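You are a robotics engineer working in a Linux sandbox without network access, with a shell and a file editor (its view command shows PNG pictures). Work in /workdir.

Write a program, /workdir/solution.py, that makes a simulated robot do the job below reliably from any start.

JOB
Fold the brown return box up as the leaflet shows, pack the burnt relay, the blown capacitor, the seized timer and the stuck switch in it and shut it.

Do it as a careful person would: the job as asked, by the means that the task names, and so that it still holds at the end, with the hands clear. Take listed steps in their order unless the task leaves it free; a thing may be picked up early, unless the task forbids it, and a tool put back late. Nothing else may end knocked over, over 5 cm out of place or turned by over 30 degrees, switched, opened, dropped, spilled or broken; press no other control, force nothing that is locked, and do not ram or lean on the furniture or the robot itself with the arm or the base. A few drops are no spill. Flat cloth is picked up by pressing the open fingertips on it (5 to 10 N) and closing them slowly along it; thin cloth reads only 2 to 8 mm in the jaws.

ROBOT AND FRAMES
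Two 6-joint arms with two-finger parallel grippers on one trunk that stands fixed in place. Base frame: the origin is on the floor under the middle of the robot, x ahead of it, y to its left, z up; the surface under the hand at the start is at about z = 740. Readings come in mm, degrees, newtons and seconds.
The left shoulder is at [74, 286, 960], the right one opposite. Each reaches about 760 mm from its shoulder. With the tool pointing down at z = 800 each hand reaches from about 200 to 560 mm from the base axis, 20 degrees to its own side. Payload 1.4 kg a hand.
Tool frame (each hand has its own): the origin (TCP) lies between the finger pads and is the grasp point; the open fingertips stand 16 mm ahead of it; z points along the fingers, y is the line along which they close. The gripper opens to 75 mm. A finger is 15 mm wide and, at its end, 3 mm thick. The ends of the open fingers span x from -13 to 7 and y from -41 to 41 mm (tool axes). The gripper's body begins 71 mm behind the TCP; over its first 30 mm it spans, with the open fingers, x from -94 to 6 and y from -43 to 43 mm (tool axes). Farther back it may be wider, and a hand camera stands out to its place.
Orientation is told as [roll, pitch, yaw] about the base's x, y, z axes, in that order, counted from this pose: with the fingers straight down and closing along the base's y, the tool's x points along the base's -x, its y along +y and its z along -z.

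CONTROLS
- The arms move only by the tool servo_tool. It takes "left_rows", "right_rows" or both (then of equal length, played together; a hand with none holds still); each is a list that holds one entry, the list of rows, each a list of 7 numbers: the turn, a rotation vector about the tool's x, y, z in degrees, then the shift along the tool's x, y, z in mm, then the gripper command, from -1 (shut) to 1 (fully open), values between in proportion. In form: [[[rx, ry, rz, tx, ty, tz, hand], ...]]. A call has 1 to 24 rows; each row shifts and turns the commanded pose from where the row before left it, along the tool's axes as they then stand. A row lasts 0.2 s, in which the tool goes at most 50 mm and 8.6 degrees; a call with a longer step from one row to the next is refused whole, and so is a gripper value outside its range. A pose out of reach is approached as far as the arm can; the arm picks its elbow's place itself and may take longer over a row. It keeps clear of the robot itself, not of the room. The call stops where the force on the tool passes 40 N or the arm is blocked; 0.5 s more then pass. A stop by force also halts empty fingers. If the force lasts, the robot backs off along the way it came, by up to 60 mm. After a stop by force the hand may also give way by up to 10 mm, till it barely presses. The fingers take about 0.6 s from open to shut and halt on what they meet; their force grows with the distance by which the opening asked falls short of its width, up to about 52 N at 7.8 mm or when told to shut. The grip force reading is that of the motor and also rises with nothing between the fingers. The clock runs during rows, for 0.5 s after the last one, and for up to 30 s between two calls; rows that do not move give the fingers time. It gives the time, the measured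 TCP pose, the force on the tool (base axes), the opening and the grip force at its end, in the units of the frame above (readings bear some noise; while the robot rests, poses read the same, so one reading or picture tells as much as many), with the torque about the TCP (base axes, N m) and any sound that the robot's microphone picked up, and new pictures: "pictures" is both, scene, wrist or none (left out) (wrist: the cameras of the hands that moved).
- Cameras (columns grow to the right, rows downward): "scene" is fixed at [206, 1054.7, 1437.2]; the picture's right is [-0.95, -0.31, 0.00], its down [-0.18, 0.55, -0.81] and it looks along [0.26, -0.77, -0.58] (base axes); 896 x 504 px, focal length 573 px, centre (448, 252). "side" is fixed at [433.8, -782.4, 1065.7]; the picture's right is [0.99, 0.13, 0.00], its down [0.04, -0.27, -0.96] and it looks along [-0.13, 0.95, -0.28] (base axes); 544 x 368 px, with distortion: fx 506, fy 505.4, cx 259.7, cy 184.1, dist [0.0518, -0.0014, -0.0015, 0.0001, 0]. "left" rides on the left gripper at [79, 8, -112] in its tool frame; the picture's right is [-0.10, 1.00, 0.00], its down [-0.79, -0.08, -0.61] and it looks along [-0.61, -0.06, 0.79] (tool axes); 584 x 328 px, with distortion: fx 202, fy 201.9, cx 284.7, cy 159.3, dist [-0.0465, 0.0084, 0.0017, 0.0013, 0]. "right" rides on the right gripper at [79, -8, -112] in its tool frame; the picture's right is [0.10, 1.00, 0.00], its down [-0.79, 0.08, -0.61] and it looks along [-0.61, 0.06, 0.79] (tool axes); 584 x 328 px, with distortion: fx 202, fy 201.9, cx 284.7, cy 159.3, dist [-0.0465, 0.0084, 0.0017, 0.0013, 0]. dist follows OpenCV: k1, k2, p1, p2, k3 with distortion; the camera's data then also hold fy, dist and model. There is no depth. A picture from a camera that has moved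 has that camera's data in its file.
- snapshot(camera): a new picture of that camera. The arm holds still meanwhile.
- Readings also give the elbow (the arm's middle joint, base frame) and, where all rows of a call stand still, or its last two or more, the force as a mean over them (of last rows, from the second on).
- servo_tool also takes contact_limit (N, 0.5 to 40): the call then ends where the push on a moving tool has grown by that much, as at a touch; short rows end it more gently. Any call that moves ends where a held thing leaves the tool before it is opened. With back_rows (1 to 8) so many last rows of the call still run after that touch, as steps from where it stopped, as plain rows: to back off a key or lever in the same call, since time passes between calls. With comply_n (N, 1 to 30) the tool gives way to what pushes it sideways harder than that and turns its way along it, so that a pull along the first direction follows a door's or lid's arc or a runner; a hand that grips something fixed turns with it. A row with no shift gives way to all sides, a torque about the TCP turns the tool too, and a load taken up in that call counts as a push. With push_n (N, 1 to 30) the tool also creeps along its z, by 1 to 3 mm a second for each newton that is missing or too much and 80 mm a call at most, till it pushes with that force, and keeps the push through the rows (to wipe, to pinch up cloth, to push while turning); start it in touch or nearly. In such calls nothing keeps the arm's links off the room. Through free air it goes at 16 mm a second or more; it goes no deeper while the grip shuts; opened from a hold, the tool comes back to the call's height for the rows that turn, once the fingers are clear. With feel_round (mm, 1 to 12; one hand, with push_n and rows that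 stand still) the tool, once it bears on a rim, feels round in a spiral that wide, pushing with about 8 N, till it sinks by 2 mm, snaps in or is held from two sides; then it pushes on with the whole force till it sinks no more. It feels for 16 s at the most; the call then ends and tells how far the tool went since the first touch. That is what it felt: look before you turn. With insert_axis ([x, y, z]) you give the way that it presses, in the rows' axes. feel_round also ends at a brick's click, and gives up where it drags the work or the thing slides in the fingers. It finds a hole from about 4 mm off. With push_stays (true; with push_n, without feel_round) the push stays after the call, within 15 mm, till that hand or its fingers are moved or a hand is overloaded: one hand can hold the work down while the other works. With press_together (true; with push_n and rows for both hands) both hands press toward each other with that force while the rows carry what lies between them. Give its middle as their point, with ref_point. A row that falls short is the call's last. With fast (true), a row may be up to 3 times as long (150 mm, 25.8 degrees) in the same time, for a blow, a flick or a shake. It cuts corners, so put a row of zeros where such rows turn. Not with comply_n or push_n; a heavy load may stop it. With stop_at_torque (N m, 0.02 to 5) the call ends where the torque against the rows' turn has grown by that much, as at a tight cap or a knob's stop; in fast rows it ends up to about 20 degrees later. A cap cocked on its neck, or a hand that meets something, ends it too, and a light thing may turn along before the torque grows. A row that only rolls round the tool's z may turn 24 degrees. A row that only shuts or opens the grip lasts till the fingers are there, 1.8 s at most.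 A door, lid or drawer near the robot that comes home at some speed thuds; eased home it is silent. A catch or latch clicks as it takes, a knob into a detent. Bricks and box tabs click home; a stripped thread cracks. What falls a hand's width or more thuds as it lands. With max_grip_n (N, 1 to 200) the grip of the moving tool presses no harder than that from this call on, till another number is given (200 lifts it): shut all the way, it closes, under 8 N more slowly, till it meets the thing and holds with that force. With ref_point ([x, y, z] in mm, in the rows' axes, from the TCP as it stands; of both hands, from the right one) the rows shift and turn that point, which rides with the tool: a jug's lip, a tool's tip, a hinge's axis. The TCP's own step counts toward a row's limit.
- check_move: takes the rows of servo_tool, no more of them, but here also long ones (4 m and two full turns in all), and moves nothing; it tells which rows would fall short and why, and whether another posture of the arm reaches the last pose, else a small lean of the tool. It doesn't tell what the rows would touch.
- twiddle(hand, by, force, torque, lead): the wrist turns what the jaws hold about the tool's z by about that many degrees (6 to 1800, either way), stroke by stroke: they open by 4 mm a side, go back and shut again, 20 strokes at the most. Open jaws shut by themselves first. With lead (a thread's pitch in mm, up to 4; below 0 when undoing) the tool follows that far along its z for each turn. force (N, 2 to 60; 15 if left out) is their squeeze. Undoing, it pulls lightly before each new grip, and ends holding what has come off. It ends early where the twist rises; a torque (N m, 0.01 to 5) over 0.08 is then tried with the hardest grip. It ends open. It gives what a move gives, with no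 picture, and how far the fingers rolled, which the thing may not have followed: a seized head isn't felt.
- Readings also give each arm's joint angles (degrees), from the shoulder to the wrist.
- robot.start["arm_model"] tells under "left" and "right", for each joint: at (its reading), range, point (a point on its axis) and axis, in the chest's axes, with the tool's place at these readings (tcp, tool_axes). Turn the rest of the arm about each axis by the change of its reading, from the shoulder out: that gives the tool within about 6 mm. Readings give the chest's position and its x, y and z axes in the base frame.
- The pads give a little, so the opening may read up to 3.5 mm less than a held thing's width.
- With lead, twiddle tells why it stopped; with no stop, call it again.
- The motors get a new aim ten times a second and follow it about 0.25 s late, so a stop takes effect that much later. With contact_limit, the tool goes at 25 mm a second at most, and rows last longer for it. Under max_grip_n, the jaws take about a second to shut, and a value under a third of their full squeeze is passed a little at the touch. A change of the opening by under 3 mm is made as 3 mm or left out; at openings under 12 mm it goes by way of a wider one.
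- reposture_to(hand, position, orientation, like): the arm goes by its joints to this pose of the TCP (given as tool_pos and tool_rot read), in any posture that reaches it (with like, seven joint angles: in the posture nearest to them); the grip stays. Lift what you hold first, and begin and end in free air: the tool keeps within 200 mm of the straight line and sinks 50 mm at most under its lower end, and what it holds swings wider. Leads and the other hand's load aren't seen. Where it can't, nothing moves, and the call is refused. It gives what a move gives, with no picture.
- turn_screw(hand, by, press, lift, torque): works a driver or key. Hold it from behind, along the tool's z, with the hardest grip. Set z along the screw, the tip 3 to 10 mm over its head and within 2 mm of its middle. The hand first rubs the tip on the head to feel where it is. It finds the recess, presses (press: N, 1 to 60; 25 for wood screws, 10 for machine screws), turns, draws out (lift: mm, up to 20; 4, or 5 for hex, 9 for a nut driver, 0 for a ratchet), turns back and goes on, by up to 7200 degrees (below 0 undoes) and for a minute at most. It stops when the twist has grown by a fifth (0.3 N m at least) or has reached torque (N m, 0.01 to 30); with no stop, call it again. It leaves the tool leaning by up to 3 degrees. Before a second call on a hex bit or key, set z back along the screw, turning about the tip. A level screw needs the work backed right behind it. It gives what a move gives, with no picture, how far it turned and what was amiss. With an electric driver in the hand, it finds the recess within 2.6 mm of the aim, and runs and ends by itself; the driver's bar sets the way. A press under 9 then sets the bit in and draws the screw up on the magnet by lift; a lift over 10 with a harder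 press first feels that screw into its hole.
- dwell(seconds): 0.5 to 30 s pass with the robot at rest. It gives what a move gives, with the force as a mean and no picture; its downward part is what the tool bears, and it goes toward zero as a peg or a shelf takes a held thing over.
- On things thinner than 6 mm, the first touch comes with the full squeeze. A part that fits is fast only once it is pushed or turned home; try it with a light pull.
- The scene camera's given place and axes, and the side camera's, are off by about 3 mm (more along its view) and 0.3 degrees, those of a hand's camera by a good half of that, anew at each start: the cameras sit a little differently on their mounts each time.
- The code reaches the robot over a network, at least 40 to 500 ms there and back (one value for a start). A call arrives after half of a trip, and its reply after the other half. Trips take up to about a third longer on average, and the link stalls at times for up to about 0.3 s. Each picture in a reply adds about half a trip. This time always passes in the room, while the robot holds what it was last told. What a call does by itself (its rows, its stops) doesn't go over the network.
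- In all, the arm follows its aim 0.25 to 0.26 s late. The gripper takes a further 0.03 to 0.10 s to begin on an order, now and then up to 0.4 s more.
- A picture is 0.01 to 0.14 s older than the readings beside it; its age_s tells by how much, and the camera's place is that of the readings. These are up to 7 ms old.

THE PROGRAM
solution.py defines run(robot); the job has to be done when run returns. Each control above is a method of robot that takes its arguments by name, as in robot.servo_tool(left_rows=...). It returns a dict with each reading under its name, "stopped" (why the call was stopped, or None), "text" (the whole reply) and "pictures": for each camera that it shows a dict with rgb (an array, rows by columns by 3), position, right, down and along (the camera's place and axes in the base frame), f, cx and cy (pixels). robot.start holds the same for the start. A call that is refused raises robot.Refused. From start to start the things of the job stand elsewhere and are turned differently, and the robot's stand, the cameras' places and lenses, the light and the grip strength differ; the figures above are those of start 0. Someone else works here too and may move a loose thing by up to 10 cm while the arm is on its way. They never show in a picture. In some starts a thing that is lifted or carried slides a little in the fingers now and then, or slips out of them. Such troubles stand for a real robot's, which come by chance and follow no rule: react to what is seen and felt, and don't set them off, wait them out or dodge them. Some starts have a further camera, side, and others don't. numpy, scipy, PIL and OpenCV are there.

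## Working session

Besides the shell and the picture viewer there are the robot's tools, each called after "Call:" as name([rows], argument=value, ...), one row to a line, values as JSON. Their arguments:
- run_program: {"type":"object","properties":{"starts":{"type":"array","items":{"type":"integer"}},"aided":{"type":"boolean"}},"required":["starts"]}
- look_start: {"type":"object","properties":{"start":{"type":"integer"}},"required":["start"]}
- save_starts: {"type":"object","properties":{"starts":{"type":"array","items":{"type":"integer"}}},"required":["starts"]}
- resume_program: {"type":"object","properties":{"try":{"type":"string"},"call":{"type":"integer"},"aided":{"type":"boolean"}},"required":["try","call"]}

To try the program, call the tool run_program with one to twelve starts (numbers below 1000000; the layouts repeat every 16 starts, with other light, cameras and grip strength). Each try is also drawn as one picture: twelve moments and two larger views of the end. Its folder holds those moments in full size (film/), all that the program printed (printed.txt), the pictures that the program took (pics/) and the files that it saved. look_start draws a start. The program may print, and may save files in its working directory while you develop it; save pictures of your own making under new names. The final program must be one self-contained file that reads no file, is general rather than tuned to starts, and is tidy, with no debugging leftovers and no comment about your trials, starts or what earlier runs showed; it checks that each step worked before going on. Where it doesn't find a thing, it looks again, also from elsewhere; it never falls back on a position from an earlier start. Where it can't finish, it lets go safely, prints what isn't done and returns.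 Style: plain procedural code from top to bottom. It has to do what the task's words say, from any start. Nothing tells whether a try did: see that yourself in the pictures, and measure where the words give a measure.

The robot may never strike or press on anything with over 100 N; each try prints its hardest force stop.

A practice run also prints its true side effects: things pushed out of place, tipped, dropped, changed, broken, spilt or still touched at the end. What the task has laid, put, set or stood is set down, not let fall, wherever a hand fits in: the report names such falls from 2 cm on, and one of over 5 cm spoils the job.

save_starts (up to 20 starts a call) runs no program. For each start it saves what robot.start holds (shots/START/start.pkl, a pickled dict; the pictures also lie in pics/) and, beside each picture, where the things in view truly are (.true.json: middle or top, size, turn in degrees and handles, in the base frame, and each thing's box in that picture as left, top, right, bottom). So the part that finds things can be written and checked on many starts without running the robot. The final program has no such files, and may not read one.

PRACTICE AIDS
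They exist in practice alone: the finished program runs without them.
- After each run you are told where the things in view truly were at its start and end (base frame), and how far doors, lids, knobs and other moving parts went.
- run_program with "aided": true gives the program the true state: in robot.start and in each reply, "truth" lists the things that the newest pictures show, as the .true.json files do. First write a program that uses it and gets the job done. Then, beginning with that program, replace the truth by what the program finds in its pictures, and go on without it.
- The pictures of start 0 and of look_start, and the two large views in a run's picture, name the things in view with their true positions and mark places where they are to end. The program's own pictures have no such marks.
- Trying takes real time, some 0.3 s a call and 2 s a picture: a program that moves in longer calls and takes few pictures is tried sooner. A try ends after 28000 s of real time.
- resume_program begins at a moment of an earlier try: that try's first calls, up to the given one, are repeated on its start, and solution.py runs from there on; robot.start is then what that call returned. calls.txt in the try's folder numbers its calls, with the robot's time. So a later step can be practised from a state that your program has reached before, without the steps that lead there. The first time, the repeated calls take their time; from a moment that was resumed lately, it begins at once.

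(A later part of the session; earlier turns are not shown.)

```bash
cd /workdir; wc -l p/*.py; cat p/e_fold.py
```

```text
   357 p/a_arm.py
   245 p/b_see.py
   328 p/c_look.py
   398 p/d_parts.py
   854 p/e_fold.py
   139 p/z_debug.py
  2321 total


# ---------------------------------------------------------------- ways of handling the card

def crease(middle, out, up=UP):
    """A crease by a point of it, the way out along its flat panel, and the way in which that folds."""
    return SimpleNamespace(middle=middle, out=out, up=up, axis=np.cross(out, up), swing=np.eye(3))


def ray(K, a):
    return K.out * cos(a) + K.up * sin(a)


def arc(K, a, r):
    return K.middle + r * ray(K, a)


def polar(K, point):
    x, y = np.array([K.out, K.up]) @ (point - K.middle)
    return wrap(heading((x, y)) - 90) + 90, np.hypot(x, y)


def poise(hand, u, v, toward, work, lean=26, above=60):
    """Brings a hand over a point that it is to hold down, and the other to its place, axes and opening for work."""
    place = at(u, v, 3)
    R = across(hand, place, toward, lean, toward)
    R = swing_to_reach(hand, toward, [(place + 90 * UP, R), (place + 30 * toward, R)]) @ R
    go_both(**{hand: (place + above * UP, R, 0), OTHER[hand]: work})
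    look(hand)
    return at(u, v, 3), R


def take_wall(hand, u, v, R, newtons):
    """Grips a side wall. Gives the tool axes that it is held with."""
    before = S.heading
    go(hand, at(u, v, 28) - 50 * R[:, 2], R, 40)
    look(hand)
    place, R = at(u, v, 28), turn(UP, S.heading - before) @ R
    ahead = lag(hand)
    move(hand, [to(place + ahead - 35 * R[:, 2], R), to(place + ahead)], step=15)
    settle(hand, place)
    if not 0.8 < grip(hand, newtons) < 5 or tip(hand)[2] > place[2] + 10:
        raise Trouble('the %s hand missed the side wall' % hand)
    return R


def walls_up():
    return [side for side in HANDS[::-1] if fold(side + ' side') > 70]


def slide(station):
    """Draws the box over the table by a side wall."""
    for hand, side, v in product(HANDS[::-1], walls_up(), (0, -35, 35)):
        point, R = np.array([91.5 * SIGN[side], v]), across(hand, at(91.5 * SIGN[side], v), S.U)
        path = sliding_path(point, R, station)
        if all(reaches(hand, place + z * UP, Q) for place, Q in path for z in (0, 60)):
            break
    else:
        raise Trouble('the box is out of reach')
    rest(OTHER[hand])
    path = sliding_path(point, take_wall(hand, *point, R, 30), station)
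    ahead = lag(hand) * UP
    move(hand, [to(place + ahead, Q) for place, Q in path[1:]], step=16, swing=5)
    settle(hand, path[-1][0])
    held = opening(hand) > 0.8
    release(hand, 30, 55 * UP)
    believe(np.r_[station[:2], S.fit[2:FOLDS], station[2], S.fit[FOLDS + 1:]])
    if not held:
        raise Trouble('the box slipped from the %s hand' % hand)
    look(hand, 14, 5)


def sliding_path(point, R, station):
    """Places and axes for a hand that holds a point (u, v) of the box while that goes to a station."""
    change = station - box_pose()
    change[2] = wrap(change[2])
    return [(np.array([*placed(box_pose() + k * change, point), S.origin[2] + 28]), turn(UP, k * change[2]) @ R)
            for k in np.linspace(0, 1, 7)]


def bring(station):
    """Gets the box to a station unless it is there; after trouble, more exactly."""
    for enough in (0.9 if S.attempt and walls_up() else 1.5, 1.5, 1.5):
        if misplaced(box_pose(), station) < enough:
            return
        slide(station) if walls_up() else push_blank()
    raise Trouble('the box would not go into place')


def finger(hand, K, a):
    """Tool axes for pushing a panel over with the shut fingers. They turn with it, so as to bear on its edge."""
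    return turn(K.axis, -np.interp(a, [36, 65, 100, 130], [48, 20, -6, 12])) @ K.swing @ across(hand, K.middle, K.out)


def sweeping_start(hand, K, length, pitch=0):
    """Sets the swing that a hand needs all through folding a panel. Gives the place, axes and opening to start at."""
    for swing in sorted(range(-40, 41, 5), key=abs):
        K.swing = turn(S.U, pitch) @ turn(K.out, swing)
        if all(reaches(hand, arc(K, a, length + r), finger(hand, K, a)) for a, r in ((8, 25), (35, 70), (100, 0), (160, 25))):
            return arc(K, 0, length + 28) + 65 * UP, finger(hand, K, 0), 0
    raise Trouble('the %s hand cannot reach its work' % hand)


def get_under(hand, K, length, depth, height):
    """Feels for the table beside a panel, then slips the shut fingertips under its edge, a little above the table."""
    R, ahead = finger(hand, K, 0), lag(hand) * [1, 1, 0]
    spot = arc(K, 0, length + 22) + ahead
    move(hand, [to(spot + 15 * UP), pressing(hand, spot, R, -3 * UP)], step=14)
    K.middle[2] = tip(hand)[2]
    move(hand, [to(arc(K, 0, length + 22) + ahead + 12 * UP, R), to(arc(K, 0, length + 4) + height * UP),
                to(arc(K, 0, length - depth - 5) + height * UP)], step=12)


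def push_round(hand, K, a, r, lever, peak, push):
    """Pushes a panel on round its crease, from the angle a and the radius r. Gives these anew, and the push it took.

    The arm is soft, so it is led ahead of the panel; the holding hand tells how far the card gives way."""
    middle, held, sink = K.middle, tip(OTHER[hand]), 0
    for _ in range(14):
        b = min(a + 30, peak + 4)
        radius = lever if b > 90 else r + np.clip(lever - max(60 - b, 0) / 7 - r, -5.5, 10)
        place, onward = K.middle + radius * (cos(b) * K.out + sin(min(b, 80)) * UP), ray(K, np.clip(b + 90, 126, 173))
        move(hand, [pressing(hand, place - sink * UP, finger(hand, K, b), push * onward)], step=20)
        push = np.clip(push + 0.11 * (place - tip(hand)) @ onward, 1, 12)
        sink = np.clip(sink + 0.6 * (tip(hand) - place)[2], 0, 6) * (b > 60)
        K.middle = middle + K.out * (K.out @ (tip(OTHER[hand]) - held))
        a, r = polar(K, tip(hand))
        if a > peak - 8 or r > lever + 22:
            break
    return a, r, push


def press_flat(hand, K, lever, push, press):
    """Presses down a panel that leans over. Tells whether it went, as the finger may slide down its face instead."""
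    start, R = tip(hand), finger(hand, K, 165)
    move(hand, [pressing(hand, arc(K, b, lever), R, (push + share * (press - push)) * ray(K, b + 92))
                for b, share in ((135, 0.1), (152, 0.3), (165, 1))], step=14)
    return K.out @ (start - tip(hand)) > 5


def sweep(hand, K, length, stands, press):
    """Folds a panel that stands at an angle on round its crease, presses it flat if told to, and lets it come back."""
    push, lever = 3.8 if stands < 40 else 1.5, length - 12 - 3 * (45 < stands < 75)
    peak = np.interp(stands, [58, 70], [122, 108]) if press else 103
    K.middle[2] += 0.65 * min(S.origin[2] + 1.5 - K.middle[2], 0)
    a, r, push = push_round(hand, K, *polar(K, tip(hand)), lever, peak, push)
    if a > 60 and r > length + 1:
        path = [to(tip(hand) + 45 * UP, finger(hand, K, a))]
    else:
        if press and a > 90:
            for left in (2, 1, 0):
                if press_flat(hand, K, lever, push, press) or not left:
                    break
                K.middle = K.middle - 6 * K.out
                push = push_round(hand, K, 70, lever, lever, 122, 0.8 * push)[2]
            a = 165
        path = [to(arc(K, b, lever), finger(hand, K, a)) for b in np.linspace(a, 0.42 * a, 5)]
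        path.append(to(arc(K, 0.42 * a, length + 25)))
    move(hand, path + [to(K.middle + 35 * K.out + 105 * UP)], step=20)


def rock(end):
    """Gives the front wall (end -1) or the back wall (1) its first bend by rocking the tray over that crease."""
    for hand, s in product(HANDS[::-1], (-1, 1)):
        R = turn(S.U, 24 * end) @ across(hand, at(91.5 * s, 35 * end), S.U)
        if all(reaches(hand, *rocked(91.5 * s, end, R, a)) for a in (-8, 0, 58)):
            break
    else:
        raise Trouble('the box is out of reach')
    rest(OTHER[hand])
    R = take_wall(hand, 91.5 * s, 35 * end, R, 50)
    move(hand, [pressing(hand, *rocked(91.5 * s, end, R, a), -9 * min(1, a / 14) * UP) for a in (14, 28, 42, 55)], step=20)
    move(hand, [to(*rocked(91.5 * s, end, R, a)) for a in (36, 18, 0)], step=20)
    release(hand, 30, -55 * R[:, 2])


def rocked(u, end, R, a):
    T, pivot = turn(S.U, -a * end), at(0, 81.6 * end)
    return pivot + T @ (at(u, 35 * end, 28) - pivot), T @ R


# ---------------------------------------------------------------- the sides and their ears

def edge_axes(hand, K, lean, corner):
    """Tool axes for lifting the blank's far edge; with corner, that end of the fingertip is lowest and leads."""
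    R, end = across(hand, arc(K, 0, 212), K.out, lean), S.V * np.sign(corner)
    return turn(np.cross(UP, end), abs(corner)) @ turn(np.cross(K.out, end), abs(corner)) @ R if corner else R


def lift_edge(hand, K, R, push):
    """Lifts the flat blank by its edge, which clings to a finger's pad. Tells whether that held."""
    ref = pad(R, K.out, 70)
    spot = arc(K, 0, 247) + lag(hand) * [1, 1, 0]
    move(hand, [to(spot + 18 * UP, R), pressing(hand, spot, R, -4 * UP, ref)], ref, step=14)
    K.middle[2] = tip(hand, ref)[2]
    move(hand, [pressing(hand, arc(K, 0, 232), R, -n * K.out - 5 * UP, ref) for n in (3, push)], ref, step=10)
    r, path = polar(K, tip(hand, ref))[1], []
    for a in (0, 3, 6, 10, 16, 25, 35, 45, 56, 42, 28):
        Q = turn(K.axis, np.interp(a, [0, 35, 56], [0, 24.5, 31])) @ R
        Q = swing_to_reach(hand, Q[:, 1], [(arc(K, a, r - 40), Q)], ref, 70) @ Q
        path.append(pressing(hand, arc(K, a, r), Q, ray(K, a + 90) - push * ray(K, a), ref))
    for part in (path[:6], path[6:9]):
        move(hand, part, ref, step=20)
        if polar(K, tip(hand, ref))[1] < r - 4.5 * push:
            move(hand, [to(arc(K, 25, r + 30), R), to(arc(K, 0, 250) + 50 * UP)], ref)
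            return False
    move(hand, path[9:] + [to(arc(K, 27, r + 22), R), to(arc(K, 22, r + 50))], ref)
    return True


def bend_side(side):
    """Gives a side wall its first bend: one hand holds it down, the other tilts the rest of the blank up."""
    s, hand, name = SIGN[side], OTHER[side], side + ' side'
    bring(FLAT_STATION)
    inward = -s * S.U
    R = across(hand, at(-120 * s, 0), inward, 5)
    pin(side, *poise(side, 116 * s, 20, inward, (at(-120 * s, 0, 60), R, 70), 35, 45), 20, 3 * inward)
    look(hand)
    K = crease(at(91.5 * s, 0), -s * S.U)
    for lean, corner, push in ((5, 7, 6), (5, -7, 6), (16, 0, 6), (10, 7, 9), (10, -7, 9)):
        if lift_edge(hand, K, edge_axes(hand, K, lean, s * corner), push):
            break
    unpin(side)
    expect(name, 16)
    look(side, 14, 4, [(name, 0, 36)] + [(hand + ' side', 0, 50)] * creased(hand + ' side'))
    if fold(name) < 6:
        raise Trouble('the %s did not bend' % name)


def raise_side(side):
    """Folds a side wall far over, so that it springs back to upright."""
    s, holder, name = SIGN[side], OTHER[side], side + ' side'
    bring(FLAT_STATION)
    for press, enough in ((31, 86.5), (33, 86), (35, 85.5), (35, 84.5), (35, 80)):
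        K = crease(at(91.5 * s, 0, 1.5), s * S.U)
        pin(holder, *poise(holder, -40 * s, 0, K.out, sweeping_start(side, K, 49)), 22, 4 * K.out)
        look(side)
        K.middle = at(91.5 * s, 0, 1.5)
        get_under(side, K, 49, 10, 3)
        sweep(side, K, 49, fold(name), press)
        unpin(holder)
        expect(name, 86)
        for end in ('front', 'back'):
            expect('%s %s ear' % (side, end), -25)
        go(holder, at(25 * s, -20, 105), upright(S.heading))
        look(holder, unsure=[(name, 0, 112), (side + ' front ear', -60, 10), (side + ' back ear', -60, 10)])
        if fold(name) > enough:
            return
    raise Trouble('the %s does not stand' % name)


def ear_crease(side, end):
    s = SIGN[side]
    K = crease(at(91.5 * s, 78.3 * end, 28), end * S.V, -s * S.U)
    K.swing = swing_to_reach(side, S.U, [(arc(K, a, 42) + 52 * UP, ear_axes(K, a)) for a in (-30, 0, 50)])
    return K


def ear_axes(K, a):
    return turn(K.axis, a) @ K.swing @ upright(S.heading)


def swing_ear(hand, K, start):
    """Grips an ear and turns it inward."""
    R, ahead = ear_axes(K, max(start, -30)), lag(hand)
    move(hand, [to(arc(K, start, 38) + ahead + 35 * UP, R, 50), to(arc(K, start, 38) + ahead)], step=15)
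    if 0.8 < grip(hand, 25) < 5:
        move(hand, [pressing(hand, arc(K, a, 38), ear_axes(K, a), 1.5 * ray(K, a + 90))
                    for a in np.linspace(max(start, -30), 68, 8)[1:]], step=12)
    release(hand, 30, 45 * UP)


def pinch_ear(hand, K, start, lead):
    """Pushes an ear on round with one finger, and pinches it flat against its side wall.

    The finger widens upward, so it meets the ear by lead nearer to the crease than its tip is."""
    R = ear_axes(K, 0)
    ref = pad(R, K.up, 60)
    path = [pressing(hand, arc(K, a, np.interp(a, [start, 70], [50 - lead, 35])) + lead * K.out - 2 * UP, R,
                     (a > start) * 1.5 * ray(K, a + 90), ref) for a in np.linspace(start, 130, 7)]
    move(hand, [to(path[0][0] + 45 * UP, R, 60)], ref, step=30)
    move(hand, path, ref, step=14)
    flat = K.middle - 31 * K.out + 2 * K.up - 3 * UP
    move(hand, [to(flat + lag(hand) * [0.5, 0.5, 0], R, 0, 5), to(None, rows=2)], max_grip_n=30)
    away = flat + 8 * K.up + (42 + lead) * K.out
    move(hand, [to(flat + 8 * K.up + 6 * K.out, R, 50, 3), to(away), to(away + 50 * UP)], step=18)


def fold_ear(side, end):
    s, holder, name = SIGN[side], OTHER[side], side + (' back ear' if end > 0 else ' front ear')
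    bring(FLAT_STATION)
    K = ear_crease(side, end)
    work = arc(K, fold(name), 38) + 48 * UP, ear_axes(K, np.clip(fold(name), -30, 0)), 50
    pin(holder, *poise(holder, -42 * s, -25 * end, s * S.U, work))
    look(side, unsure=[(name, -60, 100)])
    for _ in range(3):
        if fold(name) < 10:
            swing_ear(side, ear_crease(side, end), np.interp(fold(name), [-50, -40, 10], [-48, -40, -15]))
            expect(name, 30)
        elif fold(name) < 80:
            pinch_ear(side, ear_crease(side, end), fold(name) - (35 if end > 0 else 50), 7 if end > 0 else 23)
            expect(name, 88)
        else:
            break
        look(side, unsure=[(name, -60, 100)])
    unpin(holder)
    if fold(name) < 80:
        raise Trouble('the %s does not stay in' % name)


# ---------------------------------------------------------------- the front wall

def straddling(K, v, z, gap, lean, push, down, rows=0):
    """A waypoint with the right hand's outer fingertip at v and z from the front crease, pushing in and down."""
    place = K.middle - v * K.out + (z - 1.5) * UP + gap / 2 * (UP * sin(lean) - K.out * cos(lean))
    return pressing('right', place, across('right', K.middle, K.out, lean), -push * K.out - down * UP, TIP, gap, rows)


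def stand_front():
    """Holds the floor down and stands the front wall up, with the right hand's jaws astride it. Gives its crease."""
    K = crease(at(0, -81.7, 1.5), -S.V)
    R = across('right', K.middle, K.out, 50)
    swing = swing_to_reach('right', UP, [(arc(K, 0, 135) + z * UP, R) for z in (0, 70)])
< truncated lines 332-532 >
...place)], key=len)
    return most


def pack_part(part):
    slot = max(SLOTS, key=lambda slot: min(apart(np.array([*slot, 0]), S.packed), 50))
    goal = at(*slot, 3)
    taken = take_part(part, [(goal, S.heading - 90, 25)], S.spots)
    if not taken:
        S.spots.append(part.place)
    elif taken[1] is not goal:
        if put_down(*taken, 65):
            S.spots.append(taken[1])
    elif carry(taken[0], at(*slot, S.level + 68), taken[2], S.level + 68):
        look(taken[0])
        if put_down(taken[0], at(*slot, 3), taken[2], 0):
            S.packed.append(np.array([*slot, 0]))


def pack():
    bring(MAIN_STATION)
    rest('left')
    S.spots, S.parked, S.surveys = sorted(S.parked or S.spots, key=lambda spot: spot[0]), [], 0
    for _ in range(24):
        if not S.spots or len(S.packed) >= len(PARTS) and not S.surveys:
            if len(parts_in_box()) >= len(PARTS) or len(S.packed) >= len(PARTS) and S.surveys:
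                return
            S.spots = [spot for spot in survey() if not in_tray(spot)]
            continue
        spot = S.spots.pop()
        seen = [part for part in inspect(spot) if not in_tray(part.place)]
        if seen and not (in_tray(spot) and apart(seen[0].place, S.spots) < 30):
            S.spots = [spot for spot in S.spots if apart(spot, [seen[0].place]) > 30]
            if len(S.packed) >= len(PARTS):
                S.packed = parts_in_box()
            pack_part(seen[0])
        elif in_tray(spot):
            S.packed.append(in_box(spot))
    raise Trouble('only %d of the parts are in the box' % len(S.packed))


def move_both(left, right, step, **options):
    """Moves the end of the left hand's lower finger, its jaws wide open, and the middle of the right hand's tips."""
    low = pad(S.command['left'][1], S.V, 75)
    play({'left': spread('left', left, low, step, 8), 'right': spread('right', right, TIP, step, 8)}, **options)


def backing(place, lean, push=0, down=0, rows=0):
    """A waypoint with the left hand's lower fingertip at a place behind the box, pushing forward and down."""
    L = facing('left', lean)
    return pressing('left', place, L, -push * S.V - down * UP, pad(L, S.V, 75), 75, rows)


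def tucking(place, lean, gap, push=0, down=0, rows=0, side=1):
    """A waypoint with the right hand's upper (side 1) or lower fingertip at a place, pushing back and down."""
    R = facing('right', lean)
    return pressing('right', place - R @ (pad(R, side * S.V, gap) - TIP), R, push * S.V - down * UP, TIP, gap, rows)


def facing(hand, lean):
    """Tool axes with the tips swung toward the box and outward, set right by the turn that the hand was seen to be off."""
    R = across(hand, S.origin, -SIGN[hand] * S.V, lean)
    return Rotation.from_rotvec(np.radians(S.askew[hand])).as_matrix() @ turn(R[:, 1], -23) @ R


def finger_end(hand, side):
    return tip(hand, pad(read_pose(hand)[1], side, opening(hand)))


def stop_axes():
    return across('right', at(0, -80), -S.V, 45)


def press_back(stop, first, *path):
    """The left hand goes along a path to press the back wall upright against the tray, which the right hand stops.

    Gives the place where the lower finger bears on that wall."""
    R, stop = stop_axes(), stop + lag('right')
    move_both([first], [to(stop - 25 * S.V, R, 0), to(stop)], 15)
    move_both(path, [pressing('right', stop, R, 4 * S.V, rows=10)], 14)
    back = np.minimum(finger_end('left', S.V), [np.inf, np.inf, S.origin[2] + 37])
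    move_both([backing(back, 41, 5, 2, 4)], [to(None)], 14)
    move_both([backing(back, 41, 1.5, 2.5, 3)], [to(stop, R, rows=3), to(stop - 50 * S.V + 20 * UP)], 25)
    expect('back wall', 90)
    return back


def expect_lid_sprung():
    expect('back wall', 51)
    expect('lid', 45)


def stand_back():
    """Stands the back wall up with the left hand's open jaws, which come in under the lid."""
    go_both((at(0, 350, 55), facing('left', 54), 75), (at(0, -140, 75), stop_axes(), 0))
    if 'lid' in S.changed:
        expect_lid_sprung()
    look('right', unsure=[('back wall', 10, 90), ('lid', -12, 80)] + [('flap', 0, 76)] * bool(S.attempt))
    stop = at(0, -86, 28)
    look('left')
    return press_back(stop, *[backing(at(0, v, z), 54, push, down) for v, z, push, down in (
        (285, 14, 0, 0), (160, 30, 2, 0), (110, 35, 3, 1), (83, 35, 7, 1))])


def stand_back_again(back):
    """Stands the back wall up anew, as a push on the flap may have tilted it."""
    move('right', [to(at(0, -140, 70), stop_axes(), 0)])
    return press_back(at(0, -86, 28), backing(back, 54, 1.5, 2.5, 3), backing(back, 54, 7, 1, 5))


def lid_tilt():
    """How far the lid leans over the tray from upright."""
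    return fold('back wall') + fold('lid') - 90


def tip_lid(back, lean):
    """Leans the left hand till its upper finger holds the lid at the angle for tucking the flap. Gives that lean."""
    R = across('right', S.origin, -S.V, 65)
    for enough in (4, 4, 4, 6, 9):
        move_both([backing(back, lean, 1.5, 2.5, 3)], [to(at(-30, -140, 70), turn(R[:, 1], -10) @ R, 75)], 25)
        expect('back wall', 90)
        expect('lid', 65)
        look('right', unsure=[('lid', 38, 84), ('flap', 0, 76), ('back wall', 80, 92)])
        if abs(lid_tilt() - 63) < enough:
            return lean
        lean += np.clip(lid_tilt() - 63, -9, 9)
    raise Trouble('the lid would not lean over')


def curl_flap(back, lean):
    """Folds a flap that stands out too straight, by pushing on its edge with the flank of the shut fingers."""
    R, edge = across('right', at(0, -80), -S.V, 0), on_panel('flap', 0, 324)
    start, end = edge - 28 * S.V - 24 * UP, on_panel('flap', 0, 324, -4, {'flap': 100}) - 8 * UP
    move('right', [to(start - 20 * S.V, R, 0), to(start)], step=20)
    for share, push in ((0.4, 2), (0.7, 6), (0.9, 9), (0.3, 0)):
        move_both([backing(back, lean, max(push, 1.5), 2.5, 3)],
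                  [pressing('right', start + share * (end - start), R, push * (S.V - 0.15 * UP), rows=3)], 12)
    move('right', [to(start - 20 * S.V)])
    expect('flap', 52)


def finger_on_flap():
    """How far from its crease the upper finger bears on the flap, and how tall the flap looks from the front.

    The finger may have missed it, either over the crease or below the edge, where the box is dark inside."""
    view, heights = take_view('right'), np.arange(-24, 37)
    nearer = Rotation.from_rotvec(np.radians(S.askew['right'])).apply(S.U * np.sign(S.U @ (view.position - tip('right'))))
    strips = finger_end('right', S.V) + heights[:, None, None] * UP + np.outer(np.arange(12, 42, 2), nearer)
    lit = np.median(sample(view, view.card * (view.colour.mean(2) > 0.2), strips), axis=1) > 0.6
    if not lit[heights == 1].any():
        return 0 if lit[(heights > -10) & (heights < 1)].any() else 45, 0
    crease, edge = min([*heights[~lit & (heights > 1)], 37]), max([*heights[~lit & (heights < 1)], -25])
    return 40 * crease / (crease - edge), crease - edge


def push_flap(back, lean, shift, share, push):
    folds = {'lid': fold('lid') + 2 * share, 'flap': fold('flap') + share * (102 - fold('flap'))}
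    place = on_panel('flap', 0, 283.7 + 32, -1.5, folds) + shift
    move_both([backing(back, lean, max(push, 2), 2.5, 3)], [tucking(place, 75, 60, push, 0.7, 3)], 12)


def leave_flap(back, lean):
    move_both([backing(back, lean, 1.5, 2.5, 4)], [tucking(on_panel('flap', 0, 324) - 28 * S.V, 75, 60, rows=4)], 15)


def meet_flap(back, lean):
    """Sets the right hand's upper finger on the flap, near its edge. Gives the shift that this took, or None.

    Pushed too near its crease, the flap would not fold but take the lid down with it."""
    touch, ahead = on_panel('flap', 0, 283.7 + 32, -1.5), lag('right')
    outward, near, far = unit(touch - on_panel('flap', 0, 283.7, -1.5)), -7, 19
    for least in (23, 22, 19, 15, 10):
        middle = (near + far) / 2
        shift = middle * outward
        move('right', [tucking(touch + shift + ahead + k * (14 * UP - 12 * S.V), 75, 60) for k in (2, 0)], step=12)
        push_flap(back, lean, shift, 0.3, 1.5)
        lever = finger_on_flap()[0]
        if least < lever <= 40:
            return shift
        leave_flap(back, lean)
        near, far = (near, middle) if lever > 40 else (middle, far)
    return None


def fold_flap_in(back, lean):
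    """The right hand's upper finger folds the flap in till its lower one meets the front wall. Tells whether it did."""
    shift = meet_flap(back, lean)
    if shift is not None:
        for share, push in ((0.6, 3), (0.85, 6), (1, 11)):
            push_flap(back, lean, shift, share, push)
        if finger_on_flap()[1] > 28:
            return True
        leave_flap(back, lean)
    return False


def tuck_flap(back, lean):
    """Lowers the lid while the right hand's upper finger guides the flap behind the front wall."""
    lid, lower = lid_tilt(), finger_end('right', -S.V)
    for angle, height in ((71, 75), (75, 65), (80, 57)):
        span = 15.5, max(height - in_box(finger_end('right', -S.V))[2], 16)
        jaws = heading(span), np.hypot(*span)
        move_both([backing(back, lean + lid - angle, 10, 2.5, 3)], [tucking(lower, *jaws, 10, 1.5, 3, -1)], 12)
    upper = finger_end('right', S.V)
    move_both([backing(back, lean + lid - 86, 3, 4, 4)], [tucking(upper, *jaws, 1.5, 1, 4)], 15)
    move_both([backing(back, lean + lid - 91, 2, 6, 4)],
              [tucking(upper - 25 * S.V + 3 * UP, *jaws, rows=4), to(upper - 45 * S.V + 50 * UP)], 15)
    believe(np.r_[at(0, np.clip(in_box(lower)[1] + 78, -15, 15)), S.fit[3:]])


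def lid_is_shut():
    """Whether a picture from the front shows the lid shut rather than in one of the ways that it springs open."""
    go('right', S.origin + [0, -210, 88], turn(UP, 90 - S.heading) @ facing('right', 55), 75, clear=0)
    go_by('right')
    view, before, fits = take_view('right'), S.fit.copy(), []
    for angles in ((90, 90, 90), (88, 64, 30), (65, 54, 50), (52, 53, 55), (50, 42, 55), (52, 50, 12)):
        for name, angle in zip(('back wall', 'lid', 'flap'), angles):
            expect(name, angle)
        unsure = [(name, fold(name) - 10, fold(name) + 4) for name in ('lid', 'back wall', 'flap')]
        fits.append(fit_view(view, 14, 4, unsure))
    believe(before)
    fit = max(fits, key=lambda fit: merit(view, fit))
    if believable(view, fit, 0.75):
        adopt(fit, unsure)
    return believable(view, fit, 0.75) and lid_tilt() > 82


def press_rim():
    """Presses the lid home at its front rim, while the left hand lets go of it."""
    R, rim = across('right', at(0, -65), S.V), at(0, -65, 52)
    go('right', rim + 45 * UP, R, 24, clear=0)
    ahead = lag('right') * [1, 1, 0]
    move('right', [to(rim + ahead), pressing('right', rim + ahead, R, -10 * UP)], step=8)
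    back = finger_end('left', S.V)
    move_both([backing(back + 5 * S.V + 5 * UP, 20), backing(back + 40 * S.V + 70 * UP, 30)], [to(None)], 15)
    move('right', [to(rim + ahead, R), to(rim + 20 * UP, rows=3), to(rim + 60 * UP - 30 * S.V)], step=15)
    rest('left')


def shut_lid():
    if S.attempt and misplaced(box_pose(), MAIN_STATION) < 4 and lid_is_shut():
        return
    if misplaced(box_pose(), MAIN_STATION) > (2 if S.attempt else 4):
        bring(MAIN_STATION)
    back, lean = stand_back(), 41
    for least in (50, 57, 57):
        lean = tip_lid(back, lean)
        if fold('flap') < least:
            curl_flap(back, lean)
            back = stand_back_again(back)
            lean = tip_lid(back, lean)
        if fold_flap_in(back, lean):
            break
        back = stand_back_again(back)
    else:
        raise Trouble('the finger slides off the flap')
    tuck_flap(back, lean)
    press_rim()
    if not lid_is_shut():
        raise Trouble('the lid does not stay shut')


# ---------------------------------------------------------------- the job

STEPS = [('find the box', first_look), ('clear the table', clear_table),
         ('bend the left side', bend_side, 'left'), ('bend the right side', bend_side, 'right'),
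         ('raise the left side', raise_side, 'left'), ('raise the right side', raise_side, 'right'),
         ('fold in the right front ear', fold_ear, 'right', -1), ('fold in the left front ear', fold_ear, 'left', -1),
         ('fold in the right back ear', fold_ear, 'right', 1), ('fold in the left back ear', fold_ear, 'left', 1),
         ('fold the front wall', fold_front), ('bend the back wall', bend_back),
         ('fold the right wing', fold_wing, 'right'), ('fold the left wing', fold_wing, 'left'),
         ('fold the flap', fold_flap), ('raise the back wall', raise_back),
         ('pack the parts', pack), ('shut the lid', shut_lid)]
ATTEMPTS = 5


def begin(robot):
    S.robot, S.reply = robot, robot.start
    S.command = {hand: read_pose(hand) for hand in HANDS}
    S.gap = {hand: opening(hand) for hand in HANDS}
    S.twist, S.pinned, S.carrying, S.changed = dict.fromkeys(HANDS, 0), {}, None, []
    S.camera, S.compared, S.offset = 'scene', set(), {camera: np.zeros(3) for camera in ('scene', *HANDS)}
    S.creased, S.askew = np.zeros(len(PANELS), bool), dict.fromkeys(HANDS, np.zeros(3))
    S.spots, S.parked, S.packed, S.missed, S.surveys, S.clicks = [], [], [], [], 0, 0
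    S.whites = {camera: [] for camera in S.offset}
    S.first_views = [make_view(camera, robot.start['pictures'][camera]) for camera in ('scene', *HANDS)]
    believe(np.r_[430, 130, TABLE, np.zeros(3 + len(PANELS))])


def let_go():
    """Sets down what is carried, and draws both hands back from the box."""
    if S.carrying:
        S.spots.append(S.carrying[1])
        put_down(*S.carrying, 68)
    for hand in sorted(HANDS, key=lambda hand: hand in S.pinned):
        if hand in S.pinned:
            unpin(hand)
        elif tip(hand)[2] < TABLE + 85:
            move(hand, [to(tip(hand), read_pose(hand)[1])])
            release(hand, np.clip(opening(hand) + 12, 25, 75), -70 * read_pose(hand)[1][:, 2])
            if fold('back wall') > 75:
                expect_lid_sprung()


def carry_out(what, step, *arguments):
    """Does a step, and starts it anew after trouble. Tells whether it got done."""
    S.changed, S.former, S.margin = [], S.fit.copy(), 10
    for S.attempt in range(ATTEMPTS):
        try:
            if S.attempt:
                let_go()
                find_again()
            step(*arguments)
            return True
        except (Trouble, S.robot.Refused) as trouble:
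            print('Trouble when trying to %s: %s.' % (what, trouble))
    return False


def run(robot):
    begin(robot)
    todo = list(STEPS)
    while todo and carry_out(*todo[0]):
        todo.pop(0)
    try:
        let_go()
        for hand in HANDS:
            rest(hand)
    except (Trouble, robot.Refused) as trouble:
        print('The hands could not be drawn back: %s.' % trouble)
    print('Not done: %s.' % ', '.join(step[0] for step in todo) if todo else 'The box is folded, packed and shut.')
```

```bash
cd /workdir; cat p/c_look.py; cat build.py; cat ed.py
```

```text
def merit(view, fit):
    return support(view, fit)[0]


def believable(view, fit, least=0.65):
    _, length, share = support(view, fit)
    return length > 12 and share > least


def shadow_pattern(view, fit, cell, half):
    """A map round the box of the ground that it hides from a camera (1), and of a rim round that (-1)."""
    shape = np.zeros((2 * half + 1, 2 * half + 1), np.uint8)
    for panel, R, t in zip(PANELS, *panel_frames(fit, view.pivot)):
        rays = np.array(panel[4], float) @ R[:, :2].T + t - view.position
        shadow = view.position + rays * ((TABLE - view.position[2]) / np.minimum(rays[:, 2:], -20))
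        cv2.fillConvexPoly(shape, np.round((shadow - fit[:3])[:, 1::-1] / cell + half).astype(np.int32), 1)
    return (2.0 * shape - cv2.dilate(shape, np.ones((9, 9)))).astype(np.float32)


def search(view, fit, spin, far):
    """Fits, within spin and far of the one given, whose shadows on the table cover most card and least else.

    The shadow of a tall box changes its shape from place to place, so the ground is gone over in parts."""
    cell, half, parts = 5, 76, 3 if fold('back wall') > 20 else 1
    near, found = cell * (far // cell // parts + 1), {}
    for shift in product(near * np.arange(1 - parts, parts, 2), repeat=2):
        x, y = fit[:2] + shift - near - cell * half
        size = 2 * (near + cell * half) + 1
        evidence = sample(view, (2 * view.card - 1) * view.free, table_grid(x, x + size, y, y + size, cell))
        for change in np.arange(-spin, spin + 1, 5):
            trial = np.r_[fit[:2] + shift, fit[2:FOLDS], fit[FOLDS] + change, fit[FOLDS + 1:]]
            scores = cv2.matchTemplate(evidence, shadow_pattern(view, trial, cell, half), cv2.TM_CCORR)
            _, score, _, (j, i) = cv2.minMaxLoc(scores)
            trial[:2] += np.array([i, j]) * cell - near
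            found[score] = trial
    return [found[score] for score in sorted(found)[-5:]]


def fit_view(view, shift=8, spin=1.5, unsure=()):
    """The best fit of the box near where it is believed to be; unsure gives folds with their ranges."""
    guess = S.fit.copy()
    guess[2:6] = TABLE + S.offset[view.camera][2], 0, 0, S.twist.get(view.camera, 0)
    tilt = (2, 3, 3, 2) if view.camera in HANDS else (1, 0.01, 0.01, 0.01)
    doubt = np.r_[shift, shift, tilt, spin, np.where(S.creased[1:], 3, 0.3)]
    loose = doubt.copy()
    ranges = [(FOLDS + NAMES.index(name), low, high) for name, low, high in unsure]
    for k, low, high in ranges:
        loose[k] = min(8, (high - low) / 4)

    def worth(fit):
        return merit(view, fit) - 0.5 * (((fit - guess) / doubt)[:FOLDS + 1] ** 2).sum() - 0.04 * np.abs(fit - guess).sum()

    def folded(fit, k, a):
        return np.r_[fit[:k], a, fit[k + 1:]]

    def varied(fit):
        return [fit] + [folded(fit, k, a) for k, low, high in ranges[:1] for a in np.arange(low + 8, high, 20)]

    def round_about(radius, step):
        return [guess + np.pad(radius * way(a)[:2], (0, len(guess) - 2)) for a in range(45, 405, step)]

    undone = guess.copy()
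    for k, low, high in ranges[1:]:
        undone[k] = np.clip(S.former[k], low, high)
    fit = max([refine(view, start, start, loose) for start in varied(guess)], key=worth)
    for starts in (round_about(1.5 * shift, 90), varied(undone) * bool(S.attempt), round_about(3 * shift, 60)):
        if support(view, fit)[2] < 0.93:
            fit = max([fit] + [refine(view, start, np.r_[guess[:2], start[2:]], loose) for start in starts], key=worth)
    for k, low, high in ranges:
        fit = max([folded(fit, k, a) for a in (fit[k], *np.arange(low, high + 1, 4))], key=worth)
        guess[k], doubt[k] = fit[k], 5
    return refine(view, fit, guess, doubt, (0.2, 0.1, 0.05)) if unsure else fit


def believe(fit):
    S.fit, S.origin, S.heading = fit, fit[:3], fit[FOLDS]
    S.U, S.V = way(S.heading - 90), way(S.heading)


def go_by(camera):
    """Shifts the believed place of the box to where a camera has it: each camera and its hand are a little off."""
    believe(np.r_[S.fit[:2] + S.offset[camera][:2] - S.offset[S.camera][:2], TABLE + S.offset[camera][2], S.fit[3:]])
    S.camera = camera


def adopt(fit, unsure):
    """Believes a fit's place of the box and, of its folds, those that were in doubt."""
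    told = [name in [other for other, _, _ in unsure] for name in NAMES[1:]]
    believe(np.r_[fit[:FOLDS + 1], np.where(told, fit[FOLDS + 1:], S.fit[FOLDS + 1:])])


def locate(view, spin=30, far=130, least=0.65):
    """Looks for the box farther afield in one view. Tells whether it is there.

    The folds that the present step has worked on may have come out otherwise than expected, or not at all."""
    go_by(view.camera)
    before, unsure = S.fit, [(name, -60 * ('ear' in name), 112) for name in S.changed]
    fits = []
    for folded in (before, S.former)[:1 + bool(unsure)]:
        trials = []
        for S.fit in search(view, np.r_[before[:3], 0, 0, 0, before[FOLDS], folded[FOLDS + 1:]], spin, far):
            trials.append(fit_view(view, 10, 4))
        S.fit = max(trials, key=lambda fit: merit(view, fit))
        fits += [(merit(view, S.fit), S.fit, [])] if folded is before else []
        if unsure:
            fit = fit_view(view, 14, 4, unsure)
            fits.append((0.9 * merit(view, fit) - 1, fit, unsure))
    _, fit, unsure = max(fits, key=lambda item: item[0])
    believe(before)
    if believable(view, fit, least):
        adopt(fit, unsure)
    return believable(view, fit, least)


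def look(camera, shift=8, spin=1.5, unsure=()):
    """Takes a picture and finds the box as that camera has it; a box far from its place stops the step."""
    view = take_view(camera)
    share = (0.5 if camera in S.compared else 1) * (camera != S.camera)
    shift = shift if camera in S.compared else 16
    go_by(camera)
    before = S.fit
    fit = fit_view(view, shift, spin, unsure)
    if not believable(view, fit):
        found = locate(take_view('scene'))
        go_by(camera)
        if not found:
            raise Trouble('the box was lost from sight')
        fit = fit_view(view, 14, 2, unsure)
    if believable(view, fit):
        adopt(fit, unsure)
    else:
        astray = apart(S.origin, [before[:3]]) > 30
        believe(before)
        if unsure or astray:
            raise Trouble('the box is not as it should be')
    if apart(S.origin, [before[:3]]) > 25 + 2 * shift:
        raise Trouble('the box has been moved')
    S.offset[camera] += (S.origin - before[:3]) * [share, share, 0]
    S.twist[camera] += 0.5 * (S.fit[5] - S.twist[camera])
    S.askew[camera] = S.fit[3:6].copy()
    S.compared.add(camera)
    return view


def find_again():
    """Looks for the box from above with each camera in turn. The scene camera shows a raised lid poorly."""
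    for hand in HANDS:
        unpin(hand)
        rest(hand)
    tall = fold('back wall') > 20
    spin = 40 if tall else 90 if S.creased.any() else 180
    cameras = [(hand, k) for k in range(3) for hand in HANDS[::-1]]
    cameras.insert(3 * tall, ('scene', 0))
    for least, (camera, k) in product((0.8, 0.65) if tall else [0.65], cameras):
        if camera in HANDS:
            go(camera, *lookout(camera, k), clear=200)
        view = take_view(camera)
        if camera in HANDS:
            go(camera, *resting(camera), clear=200)
        if locate(view, spin, 200, least):
            return
    raise Trouble('the box is not to be seen')


def lookout(hand, k=0):
    """A place, axes and opening from which a hand's camera sees much of the table."""
    x, y, lean = ((300, 150, 15), (410, 130, -5), (310, 340, 5))[k]
    if hand == 'right' and fold('back wall') > 20:      # clear of the raised lid
        y = max(y, 250)
    return np.array([x, -y * SIGN[hand], TABLE + 210]), upright(0, lean, (-1, 0, 0)), 75


def at(u, v, z=0):
    return S.origin + u * S.U + v * S.V + z * UP


def in_box(point):
    return np.array([S.U, S.V, UP]) @ (point - S.origin)


def fold(name):
    return S.fit[FOLDS + NAMES.index(name)]


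def creased(name):
    return bool(S.creased[NAMES.index(name)])


def expect(name, angle):
    S.fit[FOLDS + NAMES.index(name)] = angle
    S.creased[NAMES.index(name)] = True
    S.changed = [other for other in NAMES if other == name or other in S.changed]


def on_panel(name, u, v, lift=0, folds=()):
    """Where a point of the flat blank is now, or would be with some folds at other angles."""
    fit = np.r_[S.fit[:3], 0, 0, 0, S.fit[FOLDS:]]
    for other, angle in dict(folds).items():
        fit[FOLDS + NAMES.index(other)] = angle
    R, t = panel_frames(fit, S.origin)
    return R[NAMES.index(name)] @ [u, v, lift] + t[NAMES.index(name)]


# ---------------------------------------------------------------- finding the parts

PARTS = {'burnt relay': (40, 32, (5, 8)),       # length, width, and the middle as told from the red label
         'blown capacitor': (47, 33, (0, 7)),
         'seized timer': (54, 44, (11, 11)),
         'stuck switch': (42, 26, (0, 0))}
PART_TOP = 20.5


def righted(view, error):
    """The view with its camera turned back by the error found for it."""
    T = Rotation.from_rotvec(np.radians(error)).as_matrix().T
    return SimpleNamespace(**{**vars(view), 'position': view.pivot + T @ (view.position - view.pivot),
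                              'right': T @ view.right, 'down': T @ view.down, 'along': T @ view.along})


def redness(colour):
    red, green, blue = np.moveaxis(colour, -1, 0)
    return (red - green - np.maximum(green - blue, 0)) / (red + green + 0.15)


def red_marks(view, x0, x1, y0, y1, height=PART_TOP):
    """Middle, direction, length and breadth of each red patch at the height of a part's top."""
    grid = table_grid(x0, x1, y0, y1, 1, height)
    red = cv2.GaussianBlur(sample(view, redness(view.colour) * view.free, grid), (0, 0), 1.5)
    cores = red > np.maximum(0.055, 0.5 * cv2.dilate(red, np.ones((25, 25))))
    count, labels, stats, _ = cv2.connectedComponentsWithStats(cores.astype(np.uint8))
    marks = []
    for k in range(1, count):
        if 45 < stats[k, 4] < 750:
            points = grid[labels == k]
            spreads, axes = np.linalg.eigh(np.cov(points[:, :2].T))
            marks.append((points.mean(0), heading(axes[:, 1]), *np.sqrt(12 * np.abs(spreads[::-1]))))
    return marks


def patch(view, image, middle, yaw, xs, ys):
    x, y = np.meshgrid(xs, ys, indexing='ij')
    return sample(view, image, middle + x[..., None] * way(yaw) + y[..., None] * way(yaw + 90))


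def outline_merit(view, middle, yaw, length, width):
    """How well a top of that size, lying there, is marked out by edges and free of them inside."""
    logs = np.log(patch(view, view.colour, middle, yaw, np.arange(-34, 35), np.arange(-34, 35)) + 0.08)
    a, b, total = round(length / 2), round(width / 2), 0
    for image, a, b in ((logs, a, b), (logs.transpose(1, 0, 2), b, a)):
        steps = np.tanh(5 * np.abs(image[3:] - image[:-3]).max(2))[:, 37 - b:32 + b]
        lines = np.percentile(steps, 30, axis=1)
        total += lines[31 - a:35 - a].max() + lines[31 + a:35 + a].max() - lines[37 - a:29 + a].mean()
    return total / 4


def parts_near(view, place, far=130, height=PART_TOP):
    """The parts that a close view shows round a place: name, middle and direction of each."""
    parts = []
    for label, yaw, length, breadth in red_marks(view, place[0] - far, place[0] + far,
                                                 place[1] - far, place[1] + far, height):
        if not (17 < length < 38 and length > 1.5 * breadth):
            continue
        red, _, blue = np.median(patch(view, view.colour, label, yaw, np.arange(-16, 17), [-9, 9]), (0, 1))
        options = []
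        for name, (long, wide, (dx, dy)) in PARTS.items():
            for a in yaw + np.array([0, -5, 5, 180, 175, 185]):
                middle = label + dx * way(a) + dy * way(a + 90)
                dot = redness(patch(view, view.colour, label, a, np.arange(23, 28), np.arange(18, 23))).mean() > 0.1
                sign = {'seized timer': 2 * dot - 1, 'stuck switch': 2 * (blue - red > 0.15 * (blue + red)) - 1}
                options.append((outline_merit(view, middle, a, long, wide) + 0.6 * sign.get(name, 0), name, middle, a))
        score, name, middle, a = max(options, key=lambda option: option[0])
        if score > 0.25:
            parts.append(SimpleNamespace(name=name, place=middle * [1, 1, 0] + TABLE * UP, yaw=a, size=PARTS[name][:2]))
    if height == PART_TOP and apart(place, [part.place for part in parts]) > 35:
        parts += lumps_near(view, place, parts)
    return sorted(parts, key=lambda part: apart(place, [part.place]))


def lumps_near(view, place, parts):
    """Other things of a part's size, found by their sharp edges: after a fall a part may hide its label."""
    plain = view.free * (view.card < 0.7)
    for part in parts:
        corners = [part.place + turn(UP, part.yaw) @ (np.array([part.size[0] / 2 + 3, part.size[1] / 2 + 3, PART_TOP]) * corner)
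                   for corner in product((-1, 1), (-1, 1), (0, 1))]
        cv2.fillConvexPoly(plain, cv2.convexHull(project(view, corners).astype(np.int32)), 0)
    grid = table_grid(max(place[0] - 110, 225), place[0] + 120, max(place[1] - 110, -375), place[1] + 120, 1, 13)
    light = sample(view, view.light, grid)
    (dx, dy), soft = (np.gradient(cv2.GaussianBlur(light, (0, 0), blur)) for blur in (1.2, 4))
    edges = (np.hypot(dx, dy) - 1.2 * np.hypot(*soft) > 0.018) & (cv2.erode(sample(view, plain, grid), np.ones((7, 7))) > 0.99)
    count, labels = cv2.connectedComponents(cv2.dilate(edges.astype(np.uint8), np.ones((11, 11))))
    lumps = []
    for own in (edges & (labels == k) for k in range(1, count)):
        yaw = np.angle(((dx + 1j * dy)[own] ** 4).sum(), deg=True) / 4
        axes = np.array([way(yaw), way(yaw + 90)])
        low, high = np.percentile(grid[own] @ axes.T, [1, 99], axis=0)
        middle, size = (low + high) / 2 @ axes + TABLE * UP, high - low
        if own.sum() > 280 and 20 < min(size) and max(size) < 85 and apart(middle, [part.place for part in parts]) > 38:
            lumps.append(SimpleNamespace(name='fallen part', place=middle, yaw=yaw + 90 * (size[1] > size[0]), size=(54, 47)))
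    return lumps


def spot_parts(views, right_end):
    """Rough places of the parts in distant views."""
    spots = []
    for view in views:
        for middle, _, length, _ in red_marks(view, 130, 780, right_end, 240):
            ring = patch(view, view.colour, middle, 0, [-45, 0, 45], [-45, 0, 45]).reshape(-1, 3)
            plain = (np.ptp(ring, axis=1) < 0.2 * ring.max(1)) & (ring.min(1) > 0.2)
            if length < 40 and plain.sum() >= 3 and on_free_ground(middle):
                spots.append((np.linalg.norm(middle - view.position) / view.f, middle - PART_TOP * UP))
    places = []
    for _, place in sorted(spots, key=lambda spot: spot[0]):
        if all(np.linalg.norm(place - other) > 42 for other in places):
            places.append(place)
    return places


def upright_view(view):
    """A hand camera's view, set right by the box if that is in it."""
    fit = fit_view(view, 14, 0.5)
    return righted(view, fit[3:6]) if believable(view, fit) else view


def on_free_ground(points):
    """Whether points keep out of the far left of the table, where the leaflet stands, or within the blank's first place."""
    return (points[..., None, :2] <= S.bounds).all(-1).any(-1)
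"""build.py final | [TRY:STEP[:CALL[:STATE]] ...] [last=N] [pics=a,b] [tries=N] [extra=f] [out=f]"""
import sys, base64, zlib, re, glob
src=''.join(open(f'/workdir/p/{f}.py').read() for f in ('a_arm','b_see','c_look','d_parts','e_fold'))
args=[a for a in sys.argv[1:] if '=' not in a]; opts=dict(a.split('=') for a in sys.argv[1:] if '=' in a)
if args[:1]!=['final']:
    specs=[(0,0,0,'')]
    for a in args:
        d,first,*rest=a.split(':'); first=int(first); d=sorted(glob.glob(f'/workdir/runs/{d}*'))[0]
        k=int(rest[1]) if len(rest)>1 else first
        call=int(rest[0]) if rest and rest[0] else int(re.search(r'===== %d .* after call (\d+)'%k,open(d+'/log.txt').read())[1])
        t=float(re.search(r'^%d (\S+) s'%call,open(d+'/calls.txt').read(),re.M)[1])
        specs.append((t,first,call,base64.b64encode(zlib.compress(open(f'{d}/state{k:02d}.pkl','rb').read())).decode()))
        print('resume',d.split('/')[-1],'call',call,'t',t)
    src+=open('/workdir/p/z_debug.py').read()+f"LAST, PICS, SPECS = {opts.get('last',99)}, {opts['pics'].split(',') if 'pics' in opts else []}, {specs!r}\n"
    src+=f"ATTEMPTS = {opts.get('tries',2)}\n"
    if 'extra' in opts: src+=open(opts['extra']).read()
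open(opts.get('out','/workdir/solution.py'),'w').write(src); compile(src,'solution.py','exec'); print(len(src.split('\n')),'lines')
import re
def sub(f, a, b):
    f='/workdir/p/'+f+'.py'; s=open(f).read(); assert s.count(a)==1,(f,a[:40],s.count(a)); open(f,'w').write(s.replace(a,b))
def fn(f, name, new):
    f='/workdir/p/'+f+'.py'; s=open(f).read(); m=re.search(r'^def %s\(.*?(?=^\n^\n|\Z)'%name, s, re.S|re.M); assert m,name
    open(f,'w').write(s[:m.start()]+(new.strip('\n')+'\n'+s[m.end():] if new else s[m.end()+2:]))
```

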